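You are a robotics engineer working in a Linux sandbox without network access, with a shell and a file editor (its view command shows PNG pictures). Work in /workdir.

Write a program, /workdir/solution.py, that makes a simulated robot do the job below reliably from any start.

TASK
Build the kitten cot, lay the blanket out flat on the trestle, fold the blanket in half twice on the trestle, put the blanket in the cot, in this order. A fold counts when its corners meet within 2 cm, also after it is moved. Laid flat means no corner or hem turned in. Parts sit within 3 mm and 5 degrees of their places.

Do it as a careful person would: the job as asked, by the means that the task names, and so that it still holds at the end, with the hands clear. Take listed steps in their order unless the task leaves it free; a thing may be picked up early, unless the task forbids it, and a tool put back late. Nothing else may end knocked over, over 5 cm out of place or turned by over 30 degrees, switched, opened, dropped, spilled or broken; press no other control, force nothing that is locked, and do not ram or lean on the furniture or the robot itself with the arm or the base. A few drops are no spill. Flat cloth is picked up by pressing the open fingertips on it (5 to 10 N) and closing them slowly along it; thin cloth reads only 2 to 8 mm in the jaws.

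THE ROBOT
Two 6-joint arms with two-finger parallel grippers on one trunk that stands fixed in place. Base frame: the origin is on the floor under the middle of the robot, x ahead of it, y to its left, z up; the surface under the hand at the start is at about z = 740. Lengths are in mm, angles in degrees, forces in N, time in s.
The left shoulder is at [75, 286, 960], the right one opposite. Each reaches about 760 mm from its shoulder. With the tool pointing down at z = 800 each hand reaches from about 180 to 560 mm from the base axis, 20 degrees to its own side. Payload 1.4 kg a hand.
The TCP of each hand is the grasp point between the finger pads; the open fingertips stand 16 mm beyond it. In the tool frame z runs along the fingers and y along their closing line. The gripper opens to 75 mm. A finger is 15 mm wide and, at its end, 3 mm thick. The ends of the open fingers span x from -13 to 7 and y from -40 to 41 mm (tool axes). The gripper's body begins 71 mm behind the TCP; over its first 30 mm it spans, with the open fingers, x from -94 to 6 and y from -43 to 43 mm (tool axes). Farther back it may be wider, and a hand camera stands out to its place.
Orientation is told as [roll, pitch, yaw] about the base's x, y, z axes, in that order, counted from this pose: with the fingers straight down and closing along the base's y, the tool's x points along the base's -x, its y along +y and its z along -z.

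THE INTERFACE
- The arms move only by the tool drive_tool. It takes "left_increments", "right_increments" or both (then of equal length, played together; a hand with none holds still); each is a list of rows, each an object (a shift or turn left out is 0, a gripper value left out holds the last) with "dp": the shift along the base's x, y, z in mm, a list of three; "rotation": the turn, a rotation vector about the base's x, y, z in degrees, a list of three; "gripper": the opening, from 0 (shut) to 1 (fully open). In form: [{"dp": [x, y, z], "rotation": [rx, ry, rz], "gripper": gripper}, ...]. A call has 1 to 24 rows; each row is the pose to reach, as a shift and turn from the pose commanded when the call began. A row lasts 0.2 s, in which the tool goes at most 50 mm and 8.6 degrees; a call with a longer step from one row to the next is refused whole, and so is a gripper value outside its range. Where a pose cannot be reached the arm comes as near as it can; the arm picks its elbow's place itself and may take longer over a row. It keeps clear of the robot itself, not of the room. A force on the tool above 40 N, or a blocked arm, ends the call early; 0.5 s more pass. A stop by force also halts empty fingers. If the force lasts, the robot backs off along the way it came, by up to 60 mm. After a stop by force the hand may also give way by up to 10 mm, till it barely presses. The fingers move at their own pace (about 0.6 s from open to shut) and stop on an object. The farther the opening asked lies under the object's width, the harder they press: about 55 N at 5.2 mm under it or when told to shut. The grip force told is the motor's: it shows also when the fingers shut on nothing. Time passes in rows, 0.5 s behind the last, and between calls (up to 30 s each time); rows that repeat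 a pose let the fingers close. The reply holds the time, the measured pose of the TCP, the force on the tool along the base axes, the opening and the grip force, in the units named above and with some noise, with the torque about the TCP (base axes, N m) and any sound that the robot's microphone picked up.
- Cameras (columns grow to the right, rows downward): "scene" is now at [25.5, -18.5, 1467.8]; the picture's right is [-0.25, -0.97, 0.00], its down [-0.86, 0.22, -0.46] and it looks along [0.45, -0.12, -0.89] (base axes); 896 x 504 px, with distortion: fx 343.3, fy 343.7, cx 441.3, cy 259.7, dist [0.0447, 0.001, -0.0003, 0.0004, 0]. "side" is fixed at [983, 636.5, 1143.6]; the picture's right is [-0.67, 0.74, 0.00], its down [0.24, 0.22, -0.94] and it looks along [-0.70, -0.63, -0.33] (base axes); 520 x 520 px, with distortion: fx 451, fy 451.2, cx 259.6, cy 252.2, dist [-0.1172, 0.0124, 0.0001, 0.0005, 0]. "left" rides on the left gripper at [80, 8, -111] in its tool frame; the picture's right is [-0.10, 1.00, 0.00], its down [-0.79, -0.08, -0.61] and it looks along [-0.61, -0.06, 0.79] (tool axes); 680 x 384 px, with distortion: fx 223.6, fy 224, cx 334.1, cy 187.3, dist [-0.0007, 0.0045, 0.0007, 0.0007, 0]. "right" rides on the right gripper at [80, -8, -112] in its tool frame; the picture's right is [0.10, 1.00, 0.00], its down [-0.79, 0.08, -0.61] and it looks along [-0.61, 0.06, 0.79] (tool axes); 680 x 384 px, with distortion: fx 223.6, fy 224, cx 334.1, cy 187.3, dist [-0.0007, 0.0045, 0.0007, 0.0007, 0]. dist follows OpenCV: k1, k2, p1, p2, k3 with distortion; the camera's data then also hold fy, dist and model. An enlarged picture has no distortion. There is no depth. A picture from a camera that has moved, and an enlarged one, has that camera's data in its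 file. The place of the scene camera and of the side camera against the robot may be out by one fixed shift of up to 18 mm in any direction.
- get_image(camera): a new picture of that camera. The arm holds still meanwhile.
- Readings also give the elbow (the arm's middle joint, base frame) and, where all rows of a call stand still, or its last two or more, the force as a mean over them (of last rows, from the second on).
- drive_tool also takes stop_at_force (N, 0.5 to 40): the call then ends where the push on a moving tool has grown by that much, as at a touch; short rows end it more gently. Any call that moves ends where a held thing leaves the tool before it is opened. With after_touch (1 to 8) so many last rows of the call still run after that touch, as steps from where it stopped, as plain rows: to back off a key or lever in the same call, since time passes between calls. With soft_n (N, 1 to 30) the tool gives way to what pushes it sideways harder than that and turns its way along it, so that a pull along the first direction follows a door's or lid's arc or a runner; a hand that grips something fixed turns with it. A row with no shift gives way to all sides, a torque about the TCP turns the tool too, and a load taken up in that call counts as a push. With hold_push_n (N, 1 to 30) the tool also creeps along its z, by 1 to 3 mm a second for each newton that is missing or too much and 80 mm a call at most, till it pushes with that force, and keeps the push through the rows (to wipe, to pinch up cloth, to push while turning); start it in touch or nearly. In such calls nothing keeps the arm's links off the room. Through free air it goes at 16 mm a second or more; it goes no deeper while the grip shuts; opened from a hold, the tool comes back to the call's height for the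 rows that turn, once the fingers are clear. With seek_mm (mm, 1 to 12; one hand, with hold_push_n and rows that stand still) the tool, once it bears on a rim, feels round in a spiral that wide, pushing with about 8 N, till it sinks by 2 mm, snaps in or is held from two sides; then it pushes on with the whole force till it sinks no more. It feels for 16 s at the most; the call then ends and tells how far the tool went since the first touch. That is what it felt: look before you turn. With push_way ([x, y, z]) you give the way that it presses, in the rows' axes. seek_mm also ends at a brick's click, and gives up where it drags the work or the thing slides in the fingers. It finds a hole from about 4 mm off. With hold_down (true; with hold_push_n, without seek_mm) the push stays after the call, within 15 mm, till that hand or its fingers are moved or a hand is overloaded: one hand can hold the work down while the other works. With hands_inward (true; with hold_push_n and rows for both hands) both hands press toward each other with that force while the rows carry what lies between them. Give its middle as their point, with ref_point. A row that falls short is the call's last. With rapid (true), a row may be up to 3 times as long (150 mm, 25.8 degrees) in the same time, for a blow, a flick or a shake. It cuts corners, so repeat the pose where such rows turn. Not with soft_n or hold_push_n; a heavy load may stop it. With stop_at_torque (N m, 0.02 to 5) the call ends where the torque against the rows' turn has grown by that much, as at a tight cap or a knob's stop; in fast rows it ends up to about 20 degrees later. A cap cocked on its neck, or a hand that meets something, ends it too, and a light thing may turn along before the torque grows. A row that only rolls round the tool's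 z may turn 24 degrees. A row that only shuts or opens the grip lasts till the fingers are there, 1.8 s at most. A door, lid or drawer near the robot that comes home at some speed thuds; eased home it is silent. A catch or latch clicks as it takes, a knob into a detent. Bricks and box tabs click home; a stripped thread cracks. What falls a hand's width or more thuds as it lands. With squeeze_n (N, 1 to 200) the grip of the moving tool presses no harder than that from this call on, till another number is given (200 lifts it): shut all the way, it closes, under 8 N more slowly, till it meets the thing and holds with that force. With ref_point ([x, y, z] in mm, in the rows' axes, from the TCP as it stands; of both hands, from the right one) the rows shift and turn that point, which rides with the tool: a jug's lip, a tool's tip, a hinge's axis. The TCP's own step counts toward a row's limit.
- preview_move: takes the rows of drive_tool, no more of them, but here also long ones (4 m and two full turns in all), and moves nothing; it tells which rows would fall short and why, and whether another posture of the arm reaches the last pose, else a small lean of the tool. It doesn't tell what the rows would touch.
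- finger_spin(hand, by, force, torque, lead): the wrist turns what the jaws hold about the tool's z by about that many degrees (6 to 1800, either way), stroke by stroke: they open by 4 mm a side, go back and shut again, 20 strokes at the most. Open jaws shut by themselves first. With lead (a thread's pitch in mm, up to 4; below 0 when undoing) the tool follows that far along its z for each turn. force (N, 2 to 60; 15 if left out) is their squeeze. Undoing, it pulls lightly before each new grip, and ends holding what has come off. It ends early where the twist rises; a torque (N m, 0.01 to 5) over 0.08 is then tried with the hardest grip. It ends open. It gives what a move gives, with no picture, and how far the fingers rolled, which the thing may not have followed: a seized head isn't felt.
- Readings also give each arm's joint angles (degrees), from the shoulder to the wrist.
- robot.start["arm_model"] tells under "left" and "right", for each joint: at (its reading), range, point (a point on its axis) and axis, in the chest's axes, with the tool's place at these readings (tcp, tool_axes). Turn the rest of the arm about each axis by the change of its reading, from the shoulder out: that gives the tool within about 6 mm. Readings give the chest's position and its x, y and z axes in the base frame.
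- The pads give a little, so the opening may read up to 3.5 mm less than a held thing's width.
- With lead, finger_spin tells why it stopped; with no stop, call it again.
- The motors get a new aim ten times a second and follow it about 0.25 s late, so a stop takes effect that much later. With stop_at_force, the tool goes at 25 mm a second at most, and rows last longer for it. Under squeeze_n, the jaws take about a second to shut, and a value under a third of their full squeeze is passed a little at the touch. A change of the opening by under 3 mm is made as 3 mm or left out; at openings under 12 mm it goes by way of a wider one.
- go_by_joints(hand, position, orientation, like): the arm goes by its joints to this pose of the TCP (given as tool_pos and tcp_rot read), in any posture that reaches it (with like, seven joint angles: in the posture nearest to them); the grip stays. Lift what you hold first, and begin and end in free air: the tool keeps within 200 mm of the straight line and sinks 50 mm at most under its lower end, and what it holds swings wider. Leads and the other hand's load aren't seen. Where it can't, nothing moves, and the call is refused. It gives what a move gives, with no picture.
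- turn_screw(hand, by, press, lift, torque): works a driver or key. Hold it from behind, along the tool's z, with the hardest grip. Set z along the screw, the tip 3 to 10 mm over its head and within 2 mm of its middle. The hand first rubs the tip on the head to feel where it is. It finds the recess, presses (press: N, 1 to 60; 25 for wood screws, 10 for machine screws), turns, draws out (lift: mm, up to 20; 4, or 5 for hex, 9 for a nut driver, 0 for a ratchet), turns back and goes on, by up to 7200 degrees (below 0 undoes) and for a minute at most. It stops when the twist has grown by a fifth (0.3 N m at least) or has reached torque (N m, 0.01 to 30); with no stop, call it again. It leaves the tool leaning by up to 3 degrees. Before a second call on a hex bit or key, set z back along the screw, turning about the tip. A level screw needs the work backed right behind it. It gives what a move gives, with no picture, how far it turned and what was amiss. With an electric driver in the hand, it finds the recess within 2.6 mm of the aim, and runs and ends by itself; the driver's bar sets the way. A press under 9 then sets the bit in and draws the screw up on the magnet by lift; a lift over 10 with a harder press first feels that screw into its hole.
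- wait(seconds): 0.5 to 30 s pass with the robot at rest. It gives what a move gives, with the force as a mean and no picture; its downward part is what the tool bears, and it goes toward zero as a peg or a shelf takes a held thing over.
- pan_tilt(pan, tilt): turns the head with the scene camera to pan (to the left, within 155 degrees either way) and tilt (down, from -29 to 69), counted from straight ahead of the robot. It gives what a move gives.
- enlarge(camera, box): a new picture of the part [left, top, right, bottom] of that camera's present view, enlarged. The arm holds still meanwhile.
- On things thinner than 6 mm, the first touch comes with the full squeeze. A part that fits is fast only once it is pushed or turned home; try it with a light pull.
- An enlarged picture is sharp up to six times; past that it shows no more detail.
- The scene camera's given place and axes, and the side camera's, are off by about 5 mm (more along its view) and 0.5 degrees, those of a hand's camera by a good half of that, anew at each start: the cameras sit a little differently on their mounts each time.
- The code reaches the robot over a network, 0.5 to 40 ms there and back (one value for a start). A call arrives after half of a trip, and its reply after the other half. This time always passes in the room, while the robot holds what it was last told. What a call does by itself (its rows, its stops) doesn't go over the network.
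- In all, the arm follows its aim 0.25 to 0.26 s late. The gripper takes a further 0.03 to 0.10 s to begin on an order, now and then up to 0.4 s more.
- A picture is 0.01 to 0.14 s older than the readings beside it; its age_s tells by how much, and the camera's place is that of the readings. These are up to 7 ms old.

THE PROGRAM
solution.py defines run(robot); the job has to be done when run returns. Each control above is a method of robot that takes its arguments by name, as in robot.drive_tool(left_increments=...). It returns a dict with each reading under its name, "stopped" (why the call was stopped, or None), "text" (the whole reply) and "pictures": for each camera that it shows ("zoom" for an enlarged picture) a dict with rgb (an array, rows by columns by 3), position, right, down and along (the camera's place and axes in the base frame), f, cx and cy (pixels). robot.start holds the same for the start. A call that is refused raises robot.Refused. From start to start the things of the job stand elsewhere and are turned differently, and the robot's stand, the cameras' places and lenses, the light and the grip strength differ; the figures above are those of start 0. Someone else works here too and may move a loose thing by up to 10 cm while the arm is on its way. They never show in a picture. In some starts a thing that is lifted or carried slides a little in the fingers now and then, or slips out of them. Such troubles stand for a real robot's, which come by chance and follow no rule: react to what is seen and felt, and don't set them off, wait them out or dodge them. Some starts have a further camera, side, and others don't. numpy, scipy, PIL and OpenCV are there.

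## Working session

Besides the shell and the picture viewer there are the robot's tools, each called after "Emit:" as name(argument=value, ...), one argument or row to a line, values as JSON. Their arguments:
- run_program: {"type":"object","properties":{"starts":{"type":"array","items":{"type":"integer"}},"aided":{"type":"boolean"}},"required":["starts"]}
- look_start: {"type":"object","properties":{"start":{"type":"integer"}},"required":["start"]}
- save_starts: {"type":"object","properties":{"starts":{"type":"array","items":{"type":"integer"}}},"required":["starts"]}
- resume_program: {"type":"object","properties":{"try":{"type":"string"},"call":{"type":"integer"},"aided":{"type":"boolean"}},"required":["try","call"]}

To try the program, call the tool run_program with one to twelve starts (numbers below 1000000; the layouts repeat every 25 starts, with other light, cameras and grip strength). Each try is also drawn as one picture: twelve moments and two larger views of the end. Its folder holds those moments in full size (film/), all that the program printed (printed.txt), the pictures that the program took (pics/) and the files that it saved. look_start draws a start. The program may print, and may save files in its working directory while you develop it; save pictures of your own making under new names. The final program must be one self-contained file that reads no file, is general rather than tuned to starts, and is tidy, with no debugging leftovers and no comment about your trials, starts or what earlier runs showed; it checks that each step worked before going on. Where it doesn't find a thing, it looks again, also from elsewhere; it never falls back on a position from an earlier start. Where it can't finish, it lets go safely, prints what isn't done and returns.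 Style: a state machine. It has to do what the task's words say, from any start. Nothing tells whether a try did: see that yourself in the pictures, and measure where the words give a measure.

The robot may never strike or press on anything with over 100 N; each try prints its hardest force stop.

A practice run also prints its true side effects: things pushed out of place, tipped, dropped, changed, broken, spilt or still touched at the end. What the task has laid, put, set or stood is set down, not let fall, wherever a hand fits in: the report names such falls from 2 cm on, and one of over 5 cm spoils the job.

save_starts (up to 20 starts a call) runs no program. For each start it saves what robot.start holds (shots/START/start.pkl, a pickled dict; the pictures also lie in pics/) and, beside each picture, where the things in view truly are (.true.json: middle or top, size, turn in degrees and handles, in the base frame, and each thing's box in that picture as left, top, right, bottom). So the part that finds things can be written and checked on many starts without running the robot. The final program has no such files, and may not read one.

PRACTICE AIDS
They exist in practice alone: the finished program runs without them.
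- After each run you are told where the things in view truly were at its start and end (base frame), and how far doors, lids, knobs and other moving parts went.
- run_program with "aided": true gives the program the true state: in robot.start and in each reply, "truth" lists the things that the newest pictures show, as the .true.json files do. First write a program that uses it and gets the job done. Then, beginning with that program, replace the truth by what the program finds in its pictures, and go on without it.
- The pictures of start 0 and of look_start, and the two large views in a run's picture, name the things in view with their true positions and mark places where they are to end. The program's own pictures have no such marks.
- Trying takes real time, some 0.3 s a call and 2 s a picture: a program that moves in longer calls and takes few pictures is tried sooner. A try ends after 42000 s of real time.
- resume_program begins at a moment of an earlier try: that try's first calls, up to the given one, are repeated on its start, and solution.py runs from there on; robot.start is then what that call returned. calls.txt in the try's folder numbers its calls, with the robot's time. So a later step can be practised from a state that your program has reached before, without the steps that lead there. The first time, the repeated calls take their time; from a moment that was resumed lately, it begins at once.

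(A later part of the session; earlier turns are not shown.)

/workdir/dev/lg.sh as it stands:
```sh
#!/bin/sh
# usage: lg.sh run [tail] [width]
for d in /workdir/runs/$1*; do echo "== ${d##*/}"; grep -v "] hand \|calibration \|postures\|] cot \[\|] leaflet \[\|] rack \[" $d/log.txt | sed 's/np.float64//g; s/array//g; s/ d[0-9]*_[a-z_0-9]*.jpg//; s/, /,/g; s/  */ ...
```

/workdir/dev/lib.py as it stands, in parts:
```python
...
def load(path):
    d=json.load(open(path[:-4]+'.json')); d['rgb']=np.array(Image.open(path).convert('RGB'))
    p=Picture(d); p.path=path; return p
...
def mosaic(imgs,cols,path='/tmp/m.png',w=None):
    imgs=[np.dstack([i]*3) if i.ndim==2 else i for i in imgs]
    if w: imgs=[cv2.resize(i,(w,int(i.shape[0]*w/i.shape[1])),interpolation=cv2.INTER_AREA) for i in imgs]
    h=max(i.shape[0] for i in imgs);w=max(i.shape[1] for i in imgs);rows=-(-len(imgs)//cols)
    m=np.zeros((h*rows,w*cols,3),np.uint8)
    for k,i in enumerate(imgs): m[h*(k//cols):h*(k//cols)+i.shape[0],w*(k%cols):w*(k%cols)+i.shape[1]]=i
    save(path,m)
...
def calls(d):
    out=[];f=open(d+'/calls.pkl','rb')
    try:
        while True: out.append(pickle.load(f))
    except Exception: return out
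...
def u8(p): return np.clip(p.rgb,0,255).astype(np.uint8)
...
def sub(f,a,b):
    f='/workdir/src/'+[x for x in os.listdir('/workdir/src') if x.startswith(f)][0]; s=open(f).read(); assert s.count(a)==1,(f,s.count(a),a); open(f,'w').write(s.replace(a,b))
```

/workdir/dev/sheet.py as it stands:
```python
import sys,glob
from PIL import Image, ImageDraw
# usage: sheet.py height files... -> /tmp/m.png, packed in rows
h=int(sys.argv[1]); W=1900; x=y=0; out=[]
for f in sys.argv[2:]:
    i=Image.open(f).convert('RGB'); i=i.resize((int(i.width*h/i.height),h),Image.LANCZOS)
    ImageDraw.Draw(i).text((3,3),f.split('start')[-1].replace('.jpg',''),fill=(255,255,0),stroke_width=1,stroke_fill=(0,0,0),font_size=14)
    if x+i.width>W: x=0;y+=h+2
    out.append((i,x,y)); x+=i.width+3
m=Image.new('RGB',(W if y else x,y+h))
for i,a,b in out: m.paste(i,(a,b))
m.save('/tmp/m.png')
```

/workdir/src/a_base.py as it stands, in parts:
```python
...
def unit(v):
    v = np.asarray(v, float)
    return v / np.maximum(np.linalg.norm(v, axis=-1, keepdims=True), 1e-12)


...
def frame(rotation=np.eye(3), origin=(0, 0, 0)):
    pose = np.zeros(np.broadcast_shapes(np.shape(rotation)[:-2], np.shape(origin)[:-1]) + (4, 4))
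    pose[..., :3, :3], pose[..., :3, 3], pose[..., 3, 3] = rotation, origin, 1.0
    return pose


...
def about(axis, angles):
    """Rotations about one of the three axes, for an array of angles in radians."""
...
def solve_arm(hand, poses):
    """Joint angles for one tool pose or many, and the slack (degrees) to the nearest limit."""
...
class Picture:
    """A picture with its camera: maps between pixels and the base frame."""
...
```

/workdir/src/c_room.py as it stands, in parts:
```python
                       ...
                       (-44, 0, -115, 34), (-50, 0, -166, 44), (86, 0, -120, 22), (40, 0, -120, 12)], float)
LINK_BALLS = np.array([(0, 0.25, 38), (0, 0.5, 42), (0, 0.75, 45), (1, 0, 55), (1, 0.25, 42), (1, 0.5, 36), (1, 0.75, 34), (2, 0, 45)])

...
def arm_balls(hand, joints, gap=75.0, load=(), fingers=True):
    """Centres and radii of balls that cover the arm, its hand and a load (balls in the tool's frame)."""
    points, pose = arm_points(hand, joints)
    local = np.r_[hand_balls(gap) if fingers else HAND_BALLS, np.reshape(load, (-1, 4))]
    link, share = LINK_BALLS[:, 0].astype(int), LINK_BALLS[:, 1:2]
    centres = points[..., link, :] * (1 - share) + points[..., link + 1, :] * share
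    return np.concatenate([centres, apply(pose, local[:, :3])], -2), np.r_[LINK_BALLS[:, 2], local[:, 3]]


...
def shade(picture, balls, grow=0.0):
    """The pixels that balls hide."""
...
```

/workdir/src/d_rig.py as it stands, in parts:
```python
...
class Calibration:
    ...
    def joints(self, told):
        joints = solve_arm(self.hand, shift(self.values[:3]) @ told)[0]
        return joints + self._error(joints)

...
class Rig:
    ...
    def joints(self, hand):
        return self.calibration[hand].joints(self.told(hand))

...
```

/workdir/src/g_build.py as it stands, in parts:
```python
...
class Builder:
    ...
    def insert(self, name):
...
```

```bash
cd /workdir; sh dev/lg.sh 013 70 200
```

```text
== 013_start13
[44 t=71.5 r=76] reach inf 
[44 t=71.5 r=78] drag right 0.91 [ 302.2 -217.9 790. ] [-0.3 -0. -0.9] to [ 424.5 -422.6 740. ] -73.19 
[48 t=80.0 r=86] took right 11.80 [ 0.8 -1.4 0.3] 
[52 t=86.0 r=96] reach 0.30 
[52 t=86.0 r=97] fetch headboard left 2.85 [ 45. 0. 103.] [ 0. 0. -1.] 
[54 t=90.8 r=101] board headboard 0.69 [-0.8 -0.3 0.6] [0.1 0.1 0.1] ERR [2.8 4.7 0.7] -0.02
[56 t=93.5 r=104] took left 8.70 [-1.7 -0. 0.3] 
[57 t=95.5 r=108] meeting 1.99 [335.9 9.2 951.6] [ 0.7 0.7 -0.1] [-0.5 0.7 0.6] [-75. -0. 67.] [ 0.9 0. -0.5] 
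[59 t=100.9 r=116] board headboard 0.91 [ 0.2 1.3 -1.8] [ 0.6 -0.3 -0.8] ERR [ 2.2 4.5 -0.1] -0.37
[62 t=106.7 r=125] board headboard 0.93 [-2.4 0. -0.1] [ 0.1 0.3 -0.1] ERR [2.1 3.9 0.7] -0.41
[65 t=110.0 r=129] took right 8.70 [1.1 1.4 1.2] 
[71 t=121.2 r=147] board headboard 0.44 [-3.3 -2.5 1.1] [-0.3 -0.5 -0.2] ERR [ 2.5 1. -2.8] -0.36
[73 t=122.2 r=149] board headboard 0.45 [-3.3 -3.4 0.5] [-0.4 -0.5 -0.2] ERR [ 1.8 0.9 -2.4] -0.45
[74 t=123.0 r=152] feet [-134.6 0.3 62.6 133.4 -0.8 62.6] 
[76 t=124.9 r=155] entered [-133.2 2.6 53. 134.8 2.3 54.8] [3.6,3.4,3.2] TRUE [-4.2 -2.1 57.5] 0.00 1 
[78 t=125.9 r=157] board headboard 0.44 [-3.9 -3.5 -0.1] [-0.7 0. -0.2] ERR [ 2.4 1.2 -2.4] -0.41
[80 t=126.7 r=158] board headboard 0.45 [-2.3 -4. -0.1] [-0.7 -0.1 -0.5] ERR [ 2. 0.6 -2.3] -0.40
[81 t=127.5 r=159] feet [-134.1 1.9 64.7 133.9 2.6 64.4] 
[82 t=128.3 r=160] feet [-135.1 0.4 65.8 132.9 0.6 65.7] 
[83 t=129.0 r=161] feet [-134.5 0.3 62.5 133.5 -0.7 61.9] 
[85 t=130.9 r=164] entered [-133.4 2.2 52.2 134.6 2.2 53.2] [-0.4,0.9,4.0] TRUE [-5.1 -1.9 55.5] 0.00 1 
[87 t=131.9 r=166] board headboard 0.45 [-4.4 -3.9 -1.1] [-0.8 0.7 -0.3] ERR [ 2.2 1.1 -2.2] -0.48
[89 t=132.7 r=168] board headboard 0.46 [-4.4 -4.1 -0.4] [-0.7 0.9 -0.2] ERR [ 2.3 0.8 -2.2] -0.17
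[90 t=133.6 r=169] feet [-134.3 4.4 65.1 133.7 3.9 64.8] 
[91 t=134.3 r=170] feet [-135.6 1.5 59.2 132.4 2.9 58.7] 
[92 t=135.0 r=170] feet [-133.4 1.6 62.9 134.6 2.1 62.5] 
[94 t=137.0 r=173] entered [-132.8 3.2 52. 135.2 3.9 52.1] [1.8,2.6,3.1] TRUE [-4.6 0.1 54.5] 1.00 1 
[96 t=138.1 r=176] board headboard 0.44 [-4.1 -3.5 -1.5] [-0.7 0.6 -0.4] ERR [ 2.3 0.7 -2.4] -1.34
[98 t=138.9 r=177] board headboard 0.46 [-5. -4.1 -0.9] [-0.7 1.1 -0.1] ERR [ 1.7 0.9 -1.6] -0.20
[99 t=139.9 r=178] feet [-133.2 -1.6 64.9 134.8 -2.2 65.1] 
[100 t=140.6 r=179] feet [-134.4 -3.5 61.3 133.6 -3.7 60.9] 
[102 t=142.6 r=182] entered [-130.9 -0.4 52.5 137. -0.6 56.6] [7.3,4.3,4.3] TRUE [-3. -5.5 57.5] 0.00 1 
[104 t=143.6 r=184] board headboard 0.46 [-4.2 -4.1 -0.1] [-0.7 1. -0.3] ERR [ 1.6 0.4 -2. ] -0.37
[106 t=144.4 r=186] board headboard 0.43 [-3.9 -4.1 0.1] [-0.7 0.9 -0.4] ERR [ 1.6 0.7 -1.7] -0.22
[107 t=145.2 r=187] feet [-132.2 0.7 62.9 135.8 -0.1 61.7] 
[109 t=147.1 r=190] entered [-130.7 3.1 51. 137.3 3.8 51.4] [3.3,3.1,4.3] TRUE [-2.7 -0.5 53.5] 1.00 2 
[111 t=148.1 r=192] board headboard 0.42 [-4.7 -3.9 -2.2] [-0.8 1.8 -0.4] ERR [ 2.5 0.7 -2.8] -0.61
[113 t=148.9 r=193] board headboard 0.41 [-3.6 -5.3 -1.9] [-0.8 2. -0.5] ERR [ 2.1 0.5 -2.3] -0.53
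[114 t=149.8 r=194] feet [-136.1 1.3 64.2 131.8 1.3 62.9] 
[116 t=151.7 r=197] entered [-137.1 3.5 51.6 130.9 4. 50.3] [0.8,1.1,2.7] TRUE [-5.1 -1.9 52.5] 0.00 3 
EXC Trouble('the headboard does not go into the posts') [('run',6),('build',294),('insert',276)]
== 013_start21
[44 t=76.0 r=80] reach inf 
[44 t=76.0 r=85] drag right 0.45 [ 334.9 -422.3 790. ] [-0.2 0. -1. ] to [ 411.6 -572. 740. ] -85.96 
[49 t=88.3 r=96] took right 11.80 [ 0. -1.6 1.8] 
[55 t=94.3 r=107] reach 0.23 
[55 t=94.3 r=108] fetch headboard right 0.24 [-45. -0. 103.] [ 1. 0. -0.3] 
[58 t=102.3 r=115] board headboard 0.59 [-0.3 7. 0. ] [ 3.5 -0.1 0.2] ERR [-1.8 7. 1.5] -0.09
[61 t=105.6 r=118] took right 8.70 [ 1.8 -0.4 0.3] 
[66 t=113.2 r=131] board headboard 0.79 [-31.9 0.9 -36.3] [ 1.7 11.4 -0.6] ERR [ 0.3 0.2 -0.9] 0.32
[68 t=115.1 r=134] board headboard 0.12 [-7.1 -1.7 10.2] [-1.3 -0.4 -0.8] ERR [-1.2 2.8 17. ] 1.49
[69 t=116.1 r=135] feet [-134. -4.5 55.9 134. -4.7 55.5] 
[70 t=116.8 r=136] feet [-133.2 -0.6 66. 134.8 -0.8 66.3] 
[71 t=117.5 r=137] feet [-133.7 -0.2 65. 134.3 -0.4 65.5] 
[72 t=118.2 r=138] feet [-133.8 0.6 64.4 134.2 1.3 65.2] 
[73 t=119.0 r=138] feet [-134.2 0.8 61.3 133.8 -0.7 60.1] 
[75 t=120.9 r=142] entered [-133.5 5.8 48.8 134.5 4.9 49.3] [7.4,-0.2,2.4] TRUE [-5.9 1.8 43.5] -2.00 7 
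[77 t=122.8 r=145] down [-118.3 20.1 37.1 149. 3.5 48.5] [-1.7,-1.5,7.1] TRUE [-1.8 2.6 32.5] -1.00 12 
[79 t=124.0 r=148] pushed [-117.8 20. 35.6 149.5 3.4 47.1] [0.1,-2.2,10.9] TRUE [-0.8 2.5 32.5] -1.00 13 
EXC KeyError('headboard') [('run',6),('build',294),('insert',284),('find_cot',212),('close_up',140)]
== 013_start8
[44 t=71.7 r=76] reach inf 
[44 t=71.7 r=80] drag right 0.58 [517.6 -13.9 790. ] [ 0.2 0.2 -0.9] to [676.3 -20. 740. ] -44.91 
[50 t=86.3 r=93] took right 12.00 [ 0.3 -0.9 1.5] 
[54 t=90.6 r=101] reach 0.58 
[54 t=90.6 r=102] fetch headboard left 9.91 [-60. -0. 112.] [ 0.6 0. -0.8] 
[56 t=94.7 r=106] board headboard 0.92 [-0.6 -0.2 0. ] [-0.1 -0. -0.3] ERR [ 0.7 -3. 0.6] -0.38
[58 t=97.2 r=108] took left 8.90 [-1. 1.2 0.8] 
[59 t=99.2 r=113] meeting 8.47 [355.5 33.6 895.2] [ 0.1 -0.9 0.3] [-0. 0.3 1. ] [ 75. 0. 103.] [-1. 0. -0.3] 
[63 t=110.5 r=135] board headboard 0.98 [0. 1.9 0.5] [ 0.9 0.9 -0.3] ERR [0.3 0.9 2.8] 0.06
[67 t=118.1 r=148] board headboard 0.95 [ 1.4 -2. -0.6] [-0.1 -0. -0.2] ERR [0.4 0.6 2.3] 0.65
[70 t=121.4 r=154] took right 8.90 [ 1.1 -1.4 1.2] 
[73 t=129.7 r=168] meeting 1.92 [432.8 24.1 893.3] [ 0. -1. -0.] [-0.1 -0. 1. ] [-105. -0. 67.] [ 1. 0. -0.3] 
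[75 t=131.9 r=171] board headboard 0.93 [-1.7 -1.2 2.1] [0.2 0.3 0.4] ERR [-0.6 0.8 3.8] -0.08
[79 t=139.3 r=183] board headboard 0.92 [-0. 0. -0.8] [-0.1 0.1 0.2] ERR [-0.9 0.8 3.6] 0.65
[82 t=142.7 r=188] took left 8.60 [ 1. -0.5 0.9] 
[89 t=155.3 r=206] board headboard 0.93 [-4.5 -3.1 -5.6] [-0.1 0.6 -0.3] ERR [-2. -1. 0.3] 0.73
[91 t=156.5 r=208] board headboard 0.98 [-1.5 1.7 -1.9] [-0.1 0.4 -0. ] ERR [ 3.2 -0.8 -0.1] -0.78
[92 t=157.5 r=209] feet [-133.1 2.5 66.6 134.9 2.6 68.4] 
[93 t=158.2 r=210] feet [-134.8 -1.7 58.9 133.2 -2.2 57.4] 
[94 t=159.0 r=211] feet [-132.8 0.3 64.5 135.2 0. 65.8] 
[95 t=159.7 r=212] feet [-133.5 0. 62.1 134.5 -0.2 62.9] 
[97 t=161.6 r=216] entered [-130.7 0.4 48.2 137.2 -0. 52.8] [-2.9,1.0,0.0] TRUE [-0.3 -0.8 52.5] 0.00 2 
[99 t=162.6 r=218] board headboard 0.93 [ 0. 0.4 -0.1] [ 0.1 -0. 0.1] ERR [ 3.3 -0.6 -0.7] -1.05
[101 t=163.6 r=220] board headboard 0.94 [ 0.2 -1.4 0.3] [-0.1 0. -0.1] ERR [ 3.3 -0.9 -0.3] -0.94
[102 t=164.6 r=221] feet [-132.4 1.5 72.8 135.6 1.9 76.5] 
[103 t=165.4 r=222] feet [-135.3 0.8 63.5 132.7 0.9 63. ] 
[104 t=166.1 r=222] feet [-134.7 -0.7 61. 133.3 -1. 59.9] 
[106 t=168.1 r=226] entered [-133.3 -1.2 39.7 134.7 -2.8 39.6] [-10.9,0.9,-0.6] TRUE [-1.7 -0.8 40.5] 0.00 1 
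[108 t=170.0 r=229] down [-133.3 0.3 0. 134.7 -1. 0.8] [-4.1,0.3,0.1] TRUE [-1.7 -0.8 1.5] 0.00 1 
[110 t=171.1 r=232] pushed [-134.2 -0.2 -3. 133.8 -1.2 -3.7] [-8.6,0.3,7.0] TRUE [-1. -0.1 1.5] 0.00 1 
EXC KeyError('headboard') [('run',6),('build',294),('insert',284),('find_cot',212),('close_up',140)]
```

```bash
cd /workdir && python3 dev/sheet.py 330 runs/013_start21/d00*.jpg runs/013_start13/d00[1-4]*.jpg runs/013_start8/d00[1246]*.jpg; grep -h "] cot \[" runs/013_start*/log.txt
```

```text
[7 t=7.7 r=10] cot [ 439.2 -363.6  753.9] -89.45 0.94 
[46 t=77.4 r=83] cot [ 433.3 -358.2  739.8] -89.49 0.89 
[52 t=86.0 r=96] cot [ 422.2 -418.2  739.9] -74.21 0.90 
[70 t=121.2 r=146] cot [ 422.2 -418.   740. ] -74.11 0.87 
[6 t=6.0 r=8] cot [ 430.8 -564.4  752.1] -90.32 0.96 
[46 t=85.0 r=93] cot [ 427.6 -564.7  739.1] -90.31 0.94 
[55 t=94.3 r=107] cot [ 415.5 -571.3  738.8] -86.01 0.96 
[65 t=113.2 r=130] cot [ 414.7 -570.9  740. ] -86.02 0.90 
[7 t=8.6 r=11] cot [711.9 -19.2 743.4] -44.86 0.95 
[47 t=83.0 r=90] cot [710.2 -21.1 738.6] -44.77 0.91 
[54 t=90.6 r=101] cot [679.7 -21.9 738.9] -46.11 0.92 
[88 t=155.3 r=205] cot [679.1 -22.3 740.1] -46.19 0.91 
```

View /tmp/m.png

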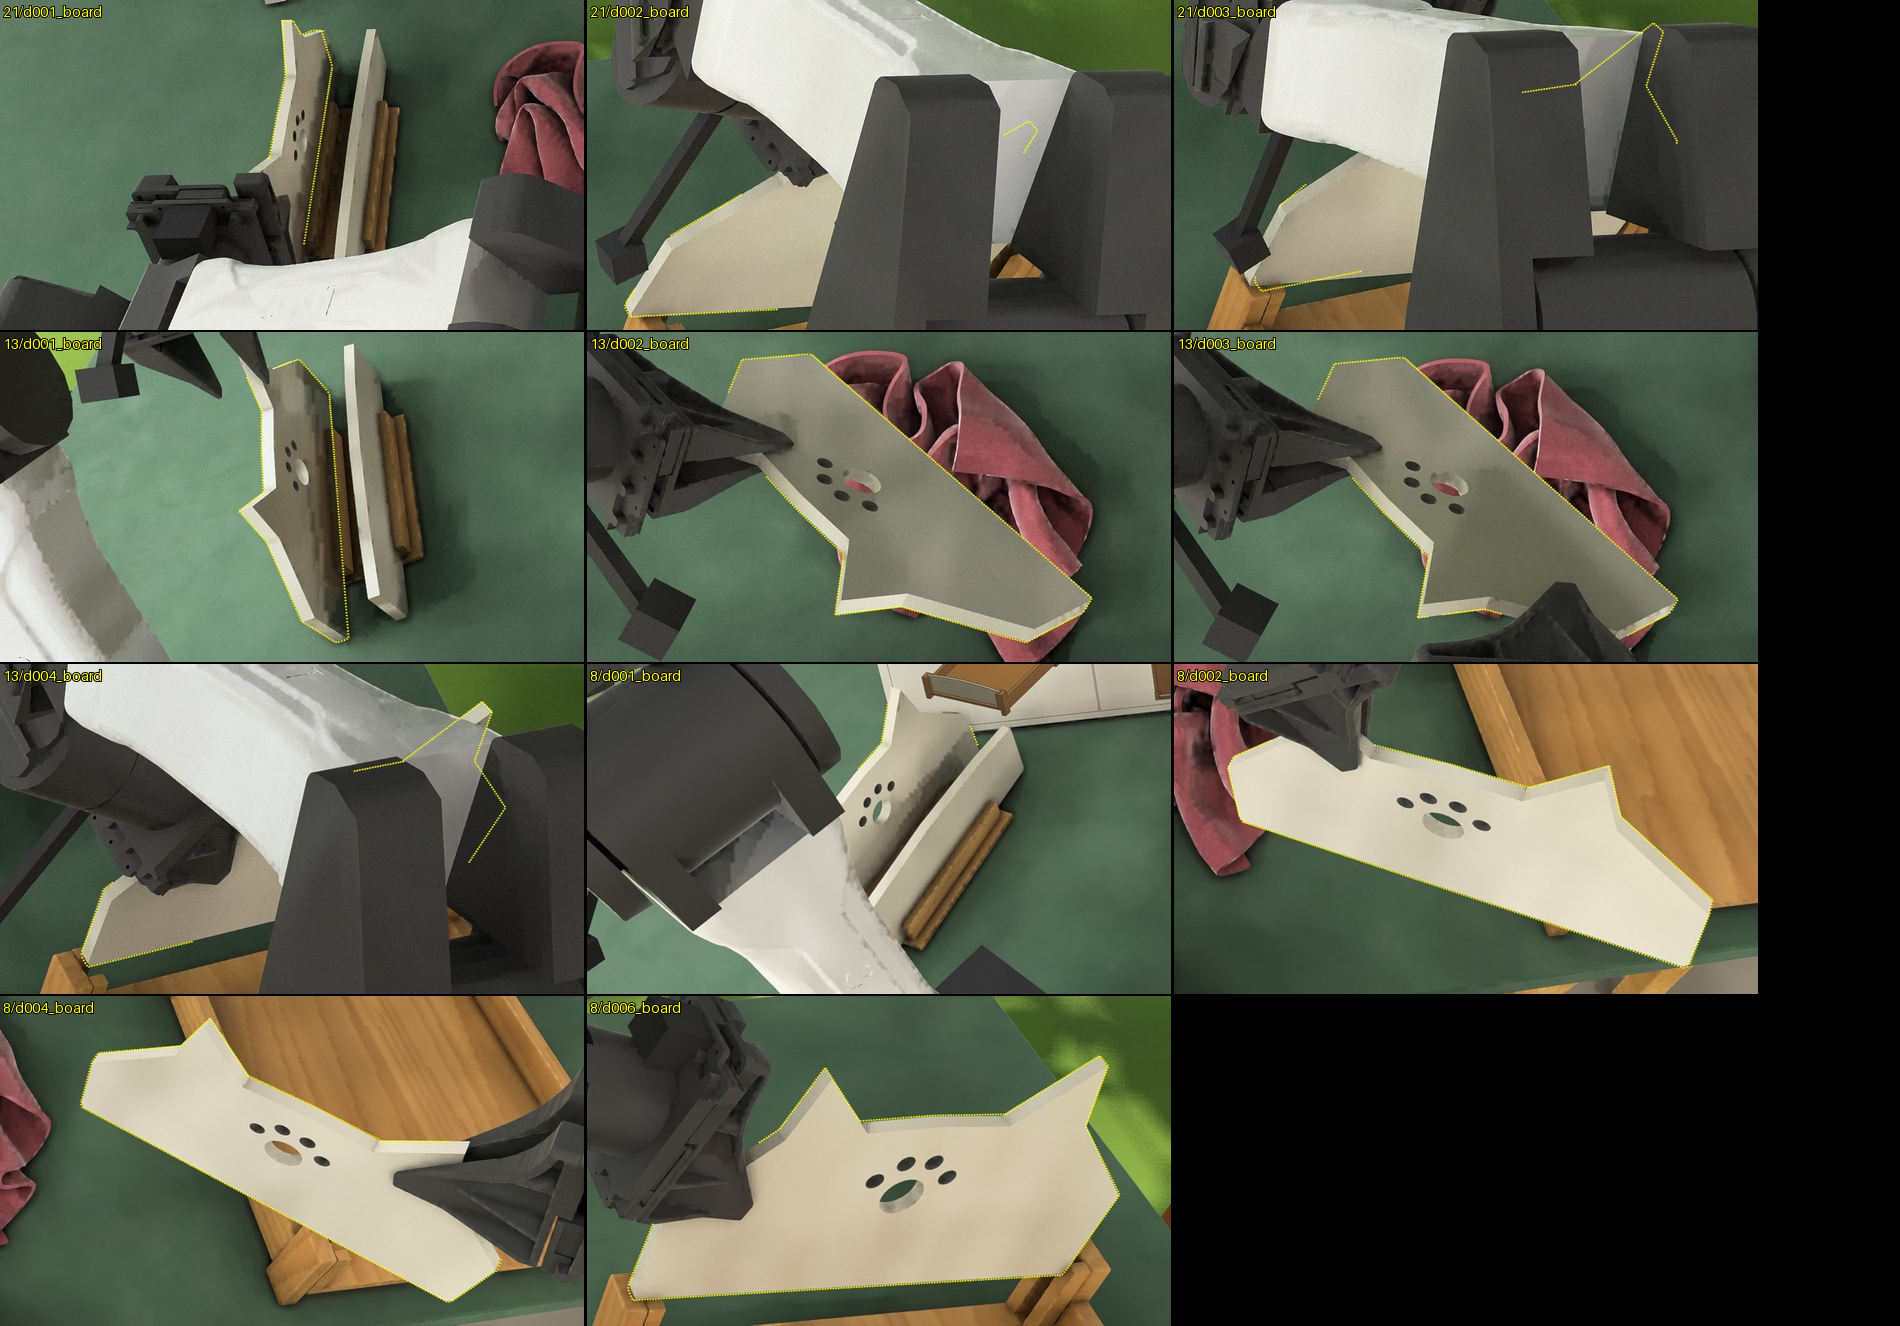

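```bash
cd /workdir && python3 - <<'E'
import sys; sys.path.insert(0,'/workdir/dev')
from lib import *
for n,name,k,r,t in calls('/workdir/runs/013_start21'):
    if 57<=n<=68:
        T={o['name']:o for o in r.get('truth',[])}
        print(n,name,len(k.get('right_increments',[])),r.get('t'),r.get('right_tool_pos'),r.get('right_tcp_rot'),r.get('right_contact_force'),r.get('right_finger_gap'),r.get('right_grasp_force'),T.get('headboard',{}).get('centre'),T.get('headboard',{}).get('tilt'))
E
ls runs/013_start21/film
```

```text
57 drive_tool 3 102.3 [372.7, 164.9, 869.6] [8.5, -71.6, -18.5] [-0.7, -7.8, 1.3] 33.9 0.0 [464.0, 150.0, 820.0] 0
58 enlarge 0 None None None None None None [464.0, 150.0, 820.0] 0
59 drive_tool 5 104.0 [422.9, 157.2, 855.8] [8.8, -72.3, -18.5] [-0.4, 4.4, 0.0] 33.9 0.1 [464.0, 150.0, 820.0] 0
60 drive_tool 1 104.7 [424.0, 155.3, 849.2] [7.7, -71.6, -17.5] [-1.2, -3.3, 0.1] 33.9 0.0 [464.0, 150.0, 820.0] 0
61 drive_tool 1 105.6 [423.6, 156.2, 849.0] [8.3, -71.4, -18.0] [-0.7, 0.6, -0.2] 8.7 54.9 [464.0, 151.0, 821.0] 0
62 drive_tool 7 107.5 [422.5, 156.9, 882.6] [5.4, -70.7, -15.0] [0.5, -0.9, -0.6] 6.7 55.1 [459.0, 150.0, 822.0] 3
63 drive_tool 22 112.5 [594.2, -513.8, 948.5] [12.3, -70.6, -97.8] [6.3, 1.8, 3.9] 6.7 55.1 [596.0, -546.0, 887.0] 8
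64 drive_tool 1 113.2 [592.5, -519.7, 945.5] [10.5, -71.7, -97.1] [4.9, 1.4, 2.1] 6.7 55.1 [593.0, -550.0, 881.0] 11
65 enlarge 0 None None None None None None [593.0, -550.0, 881.0] 11
66 enlarge 0 None None None None None None [593.0, -550.0, 881.0] 11
67 drive_tool 6 115.1 [594.9, -522.7, 948.0] [-9.7, -82.3, -75.9] [4.9, -0.4, -0.5] 6.4 54.7 [588.0, -559.0, 883.0] 7
68 enlarge 0 None None None None None None [588.0, -559.0, 883.0] 7
00_0s.png
01_6s.png
02_7s.png
03_29s.png
04_42s.png
05_53s.png
06_68s.png
07_85s.png
08_101s.png
09_121s.png
10_123s.png
11_127s.png
```

View /workdir/runs/013_start21/film.png

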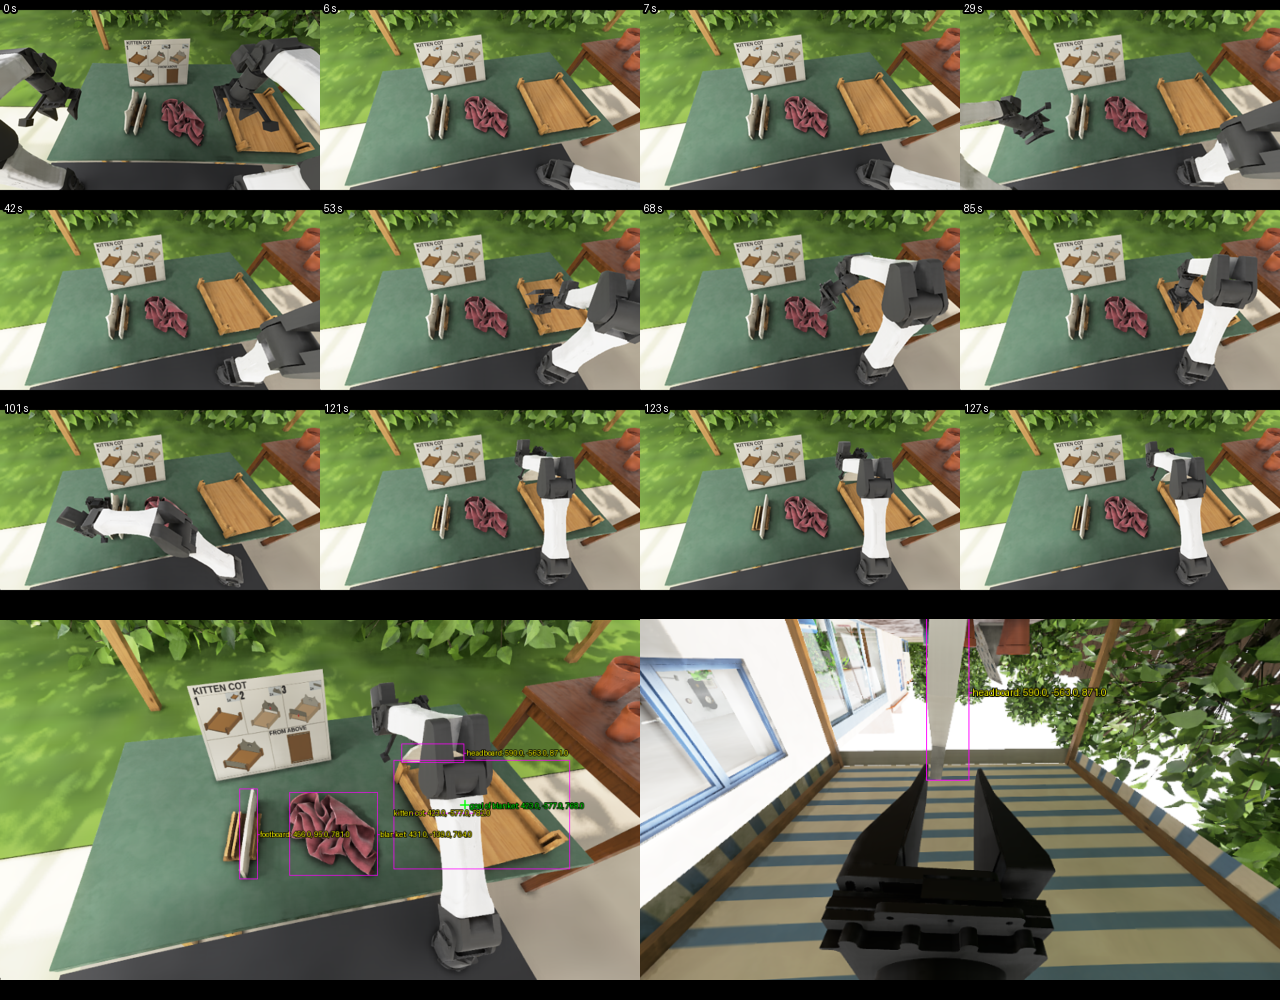

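```bash
cd /workdir && cat > /tmp/e.py <<'E'
import sys; sys.path.insert(0,'/workdir/dev')
from lib import *
sub('c','''LINK_BALLS = np.array([(0, 0.25, 38), (0, 0.5, 42), (0, 0.75, 45), (1, 0, 55), (1, 0.25, 42), (1, 0.5, 36), (1, 0.75, 34), (2, 0, 45)])''',
'''LINK_BALLS = np.array([(0, 0.25, 0, 36), (0, 0.45, 0, 36), (0, 0.65, 0, 38), (0, 0.83, 0, 43), (1, 0, 0, 48),
                       (1, 0.14, 30, 48), (1, 0.29, 44, 47), (1, 0.47, 33, 38), (1, 0.65, 22, 33),
                       (1, 0.82, 11, 33), (2, 0, 0, 45)])''')
sub('c','''    centres = points[..., link, :] * (1 - share) + points[..., link + 1, :] * share
''','''    spans = np.diff(points, axis=-2)[..., link, :]
    crooks = np.cross(unit(spans), about(2, np.radians(joints[..., :1]))[..., 1])
    centres = points[..., link, :] + share * spans + LINK_BALLS[:, 2:3] * crooks
''')
sub('c','np.r_[LINK_BALLS[:, 2], local','np.r_[LINK_BALLS[:, 3], local')
E
python3 /tmp/e.py; cat > /tmp/t.py <<'E'
import sys; sys.path.insert(0,'/workdir/dev')
from lib import *
ims=[]
for s in (0,21):
    st=pickle.load(open(f'/workdir/shots/{s}/start.pkl','rb'))
    for cam in ('scene','side'):
        if cam not in st['pictures']: continue
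        p=Picture(st['pictures'][cam]); im=u8(p)
        for h in HANDS:
            P=frame(Rotation.from_euler("xyz", st[h + "_tcp_rot"], True).as_matrix()@DOWN,st[h+'_tool_pos']); m=shade(p,arm_balls(h,solve_arm(h,P)[0]))
            cv2.drawContours(im,cv2.findContours(m.view(np.uint8),cv2.RETR_LIST,cv2.CHAIN_APPROX_NONE)[0],-1,(255,0,0),1)
        ims.append(im)
mosaic(ims,2)
E
python3 /tmp/t.py
```

```text
(no output)
```

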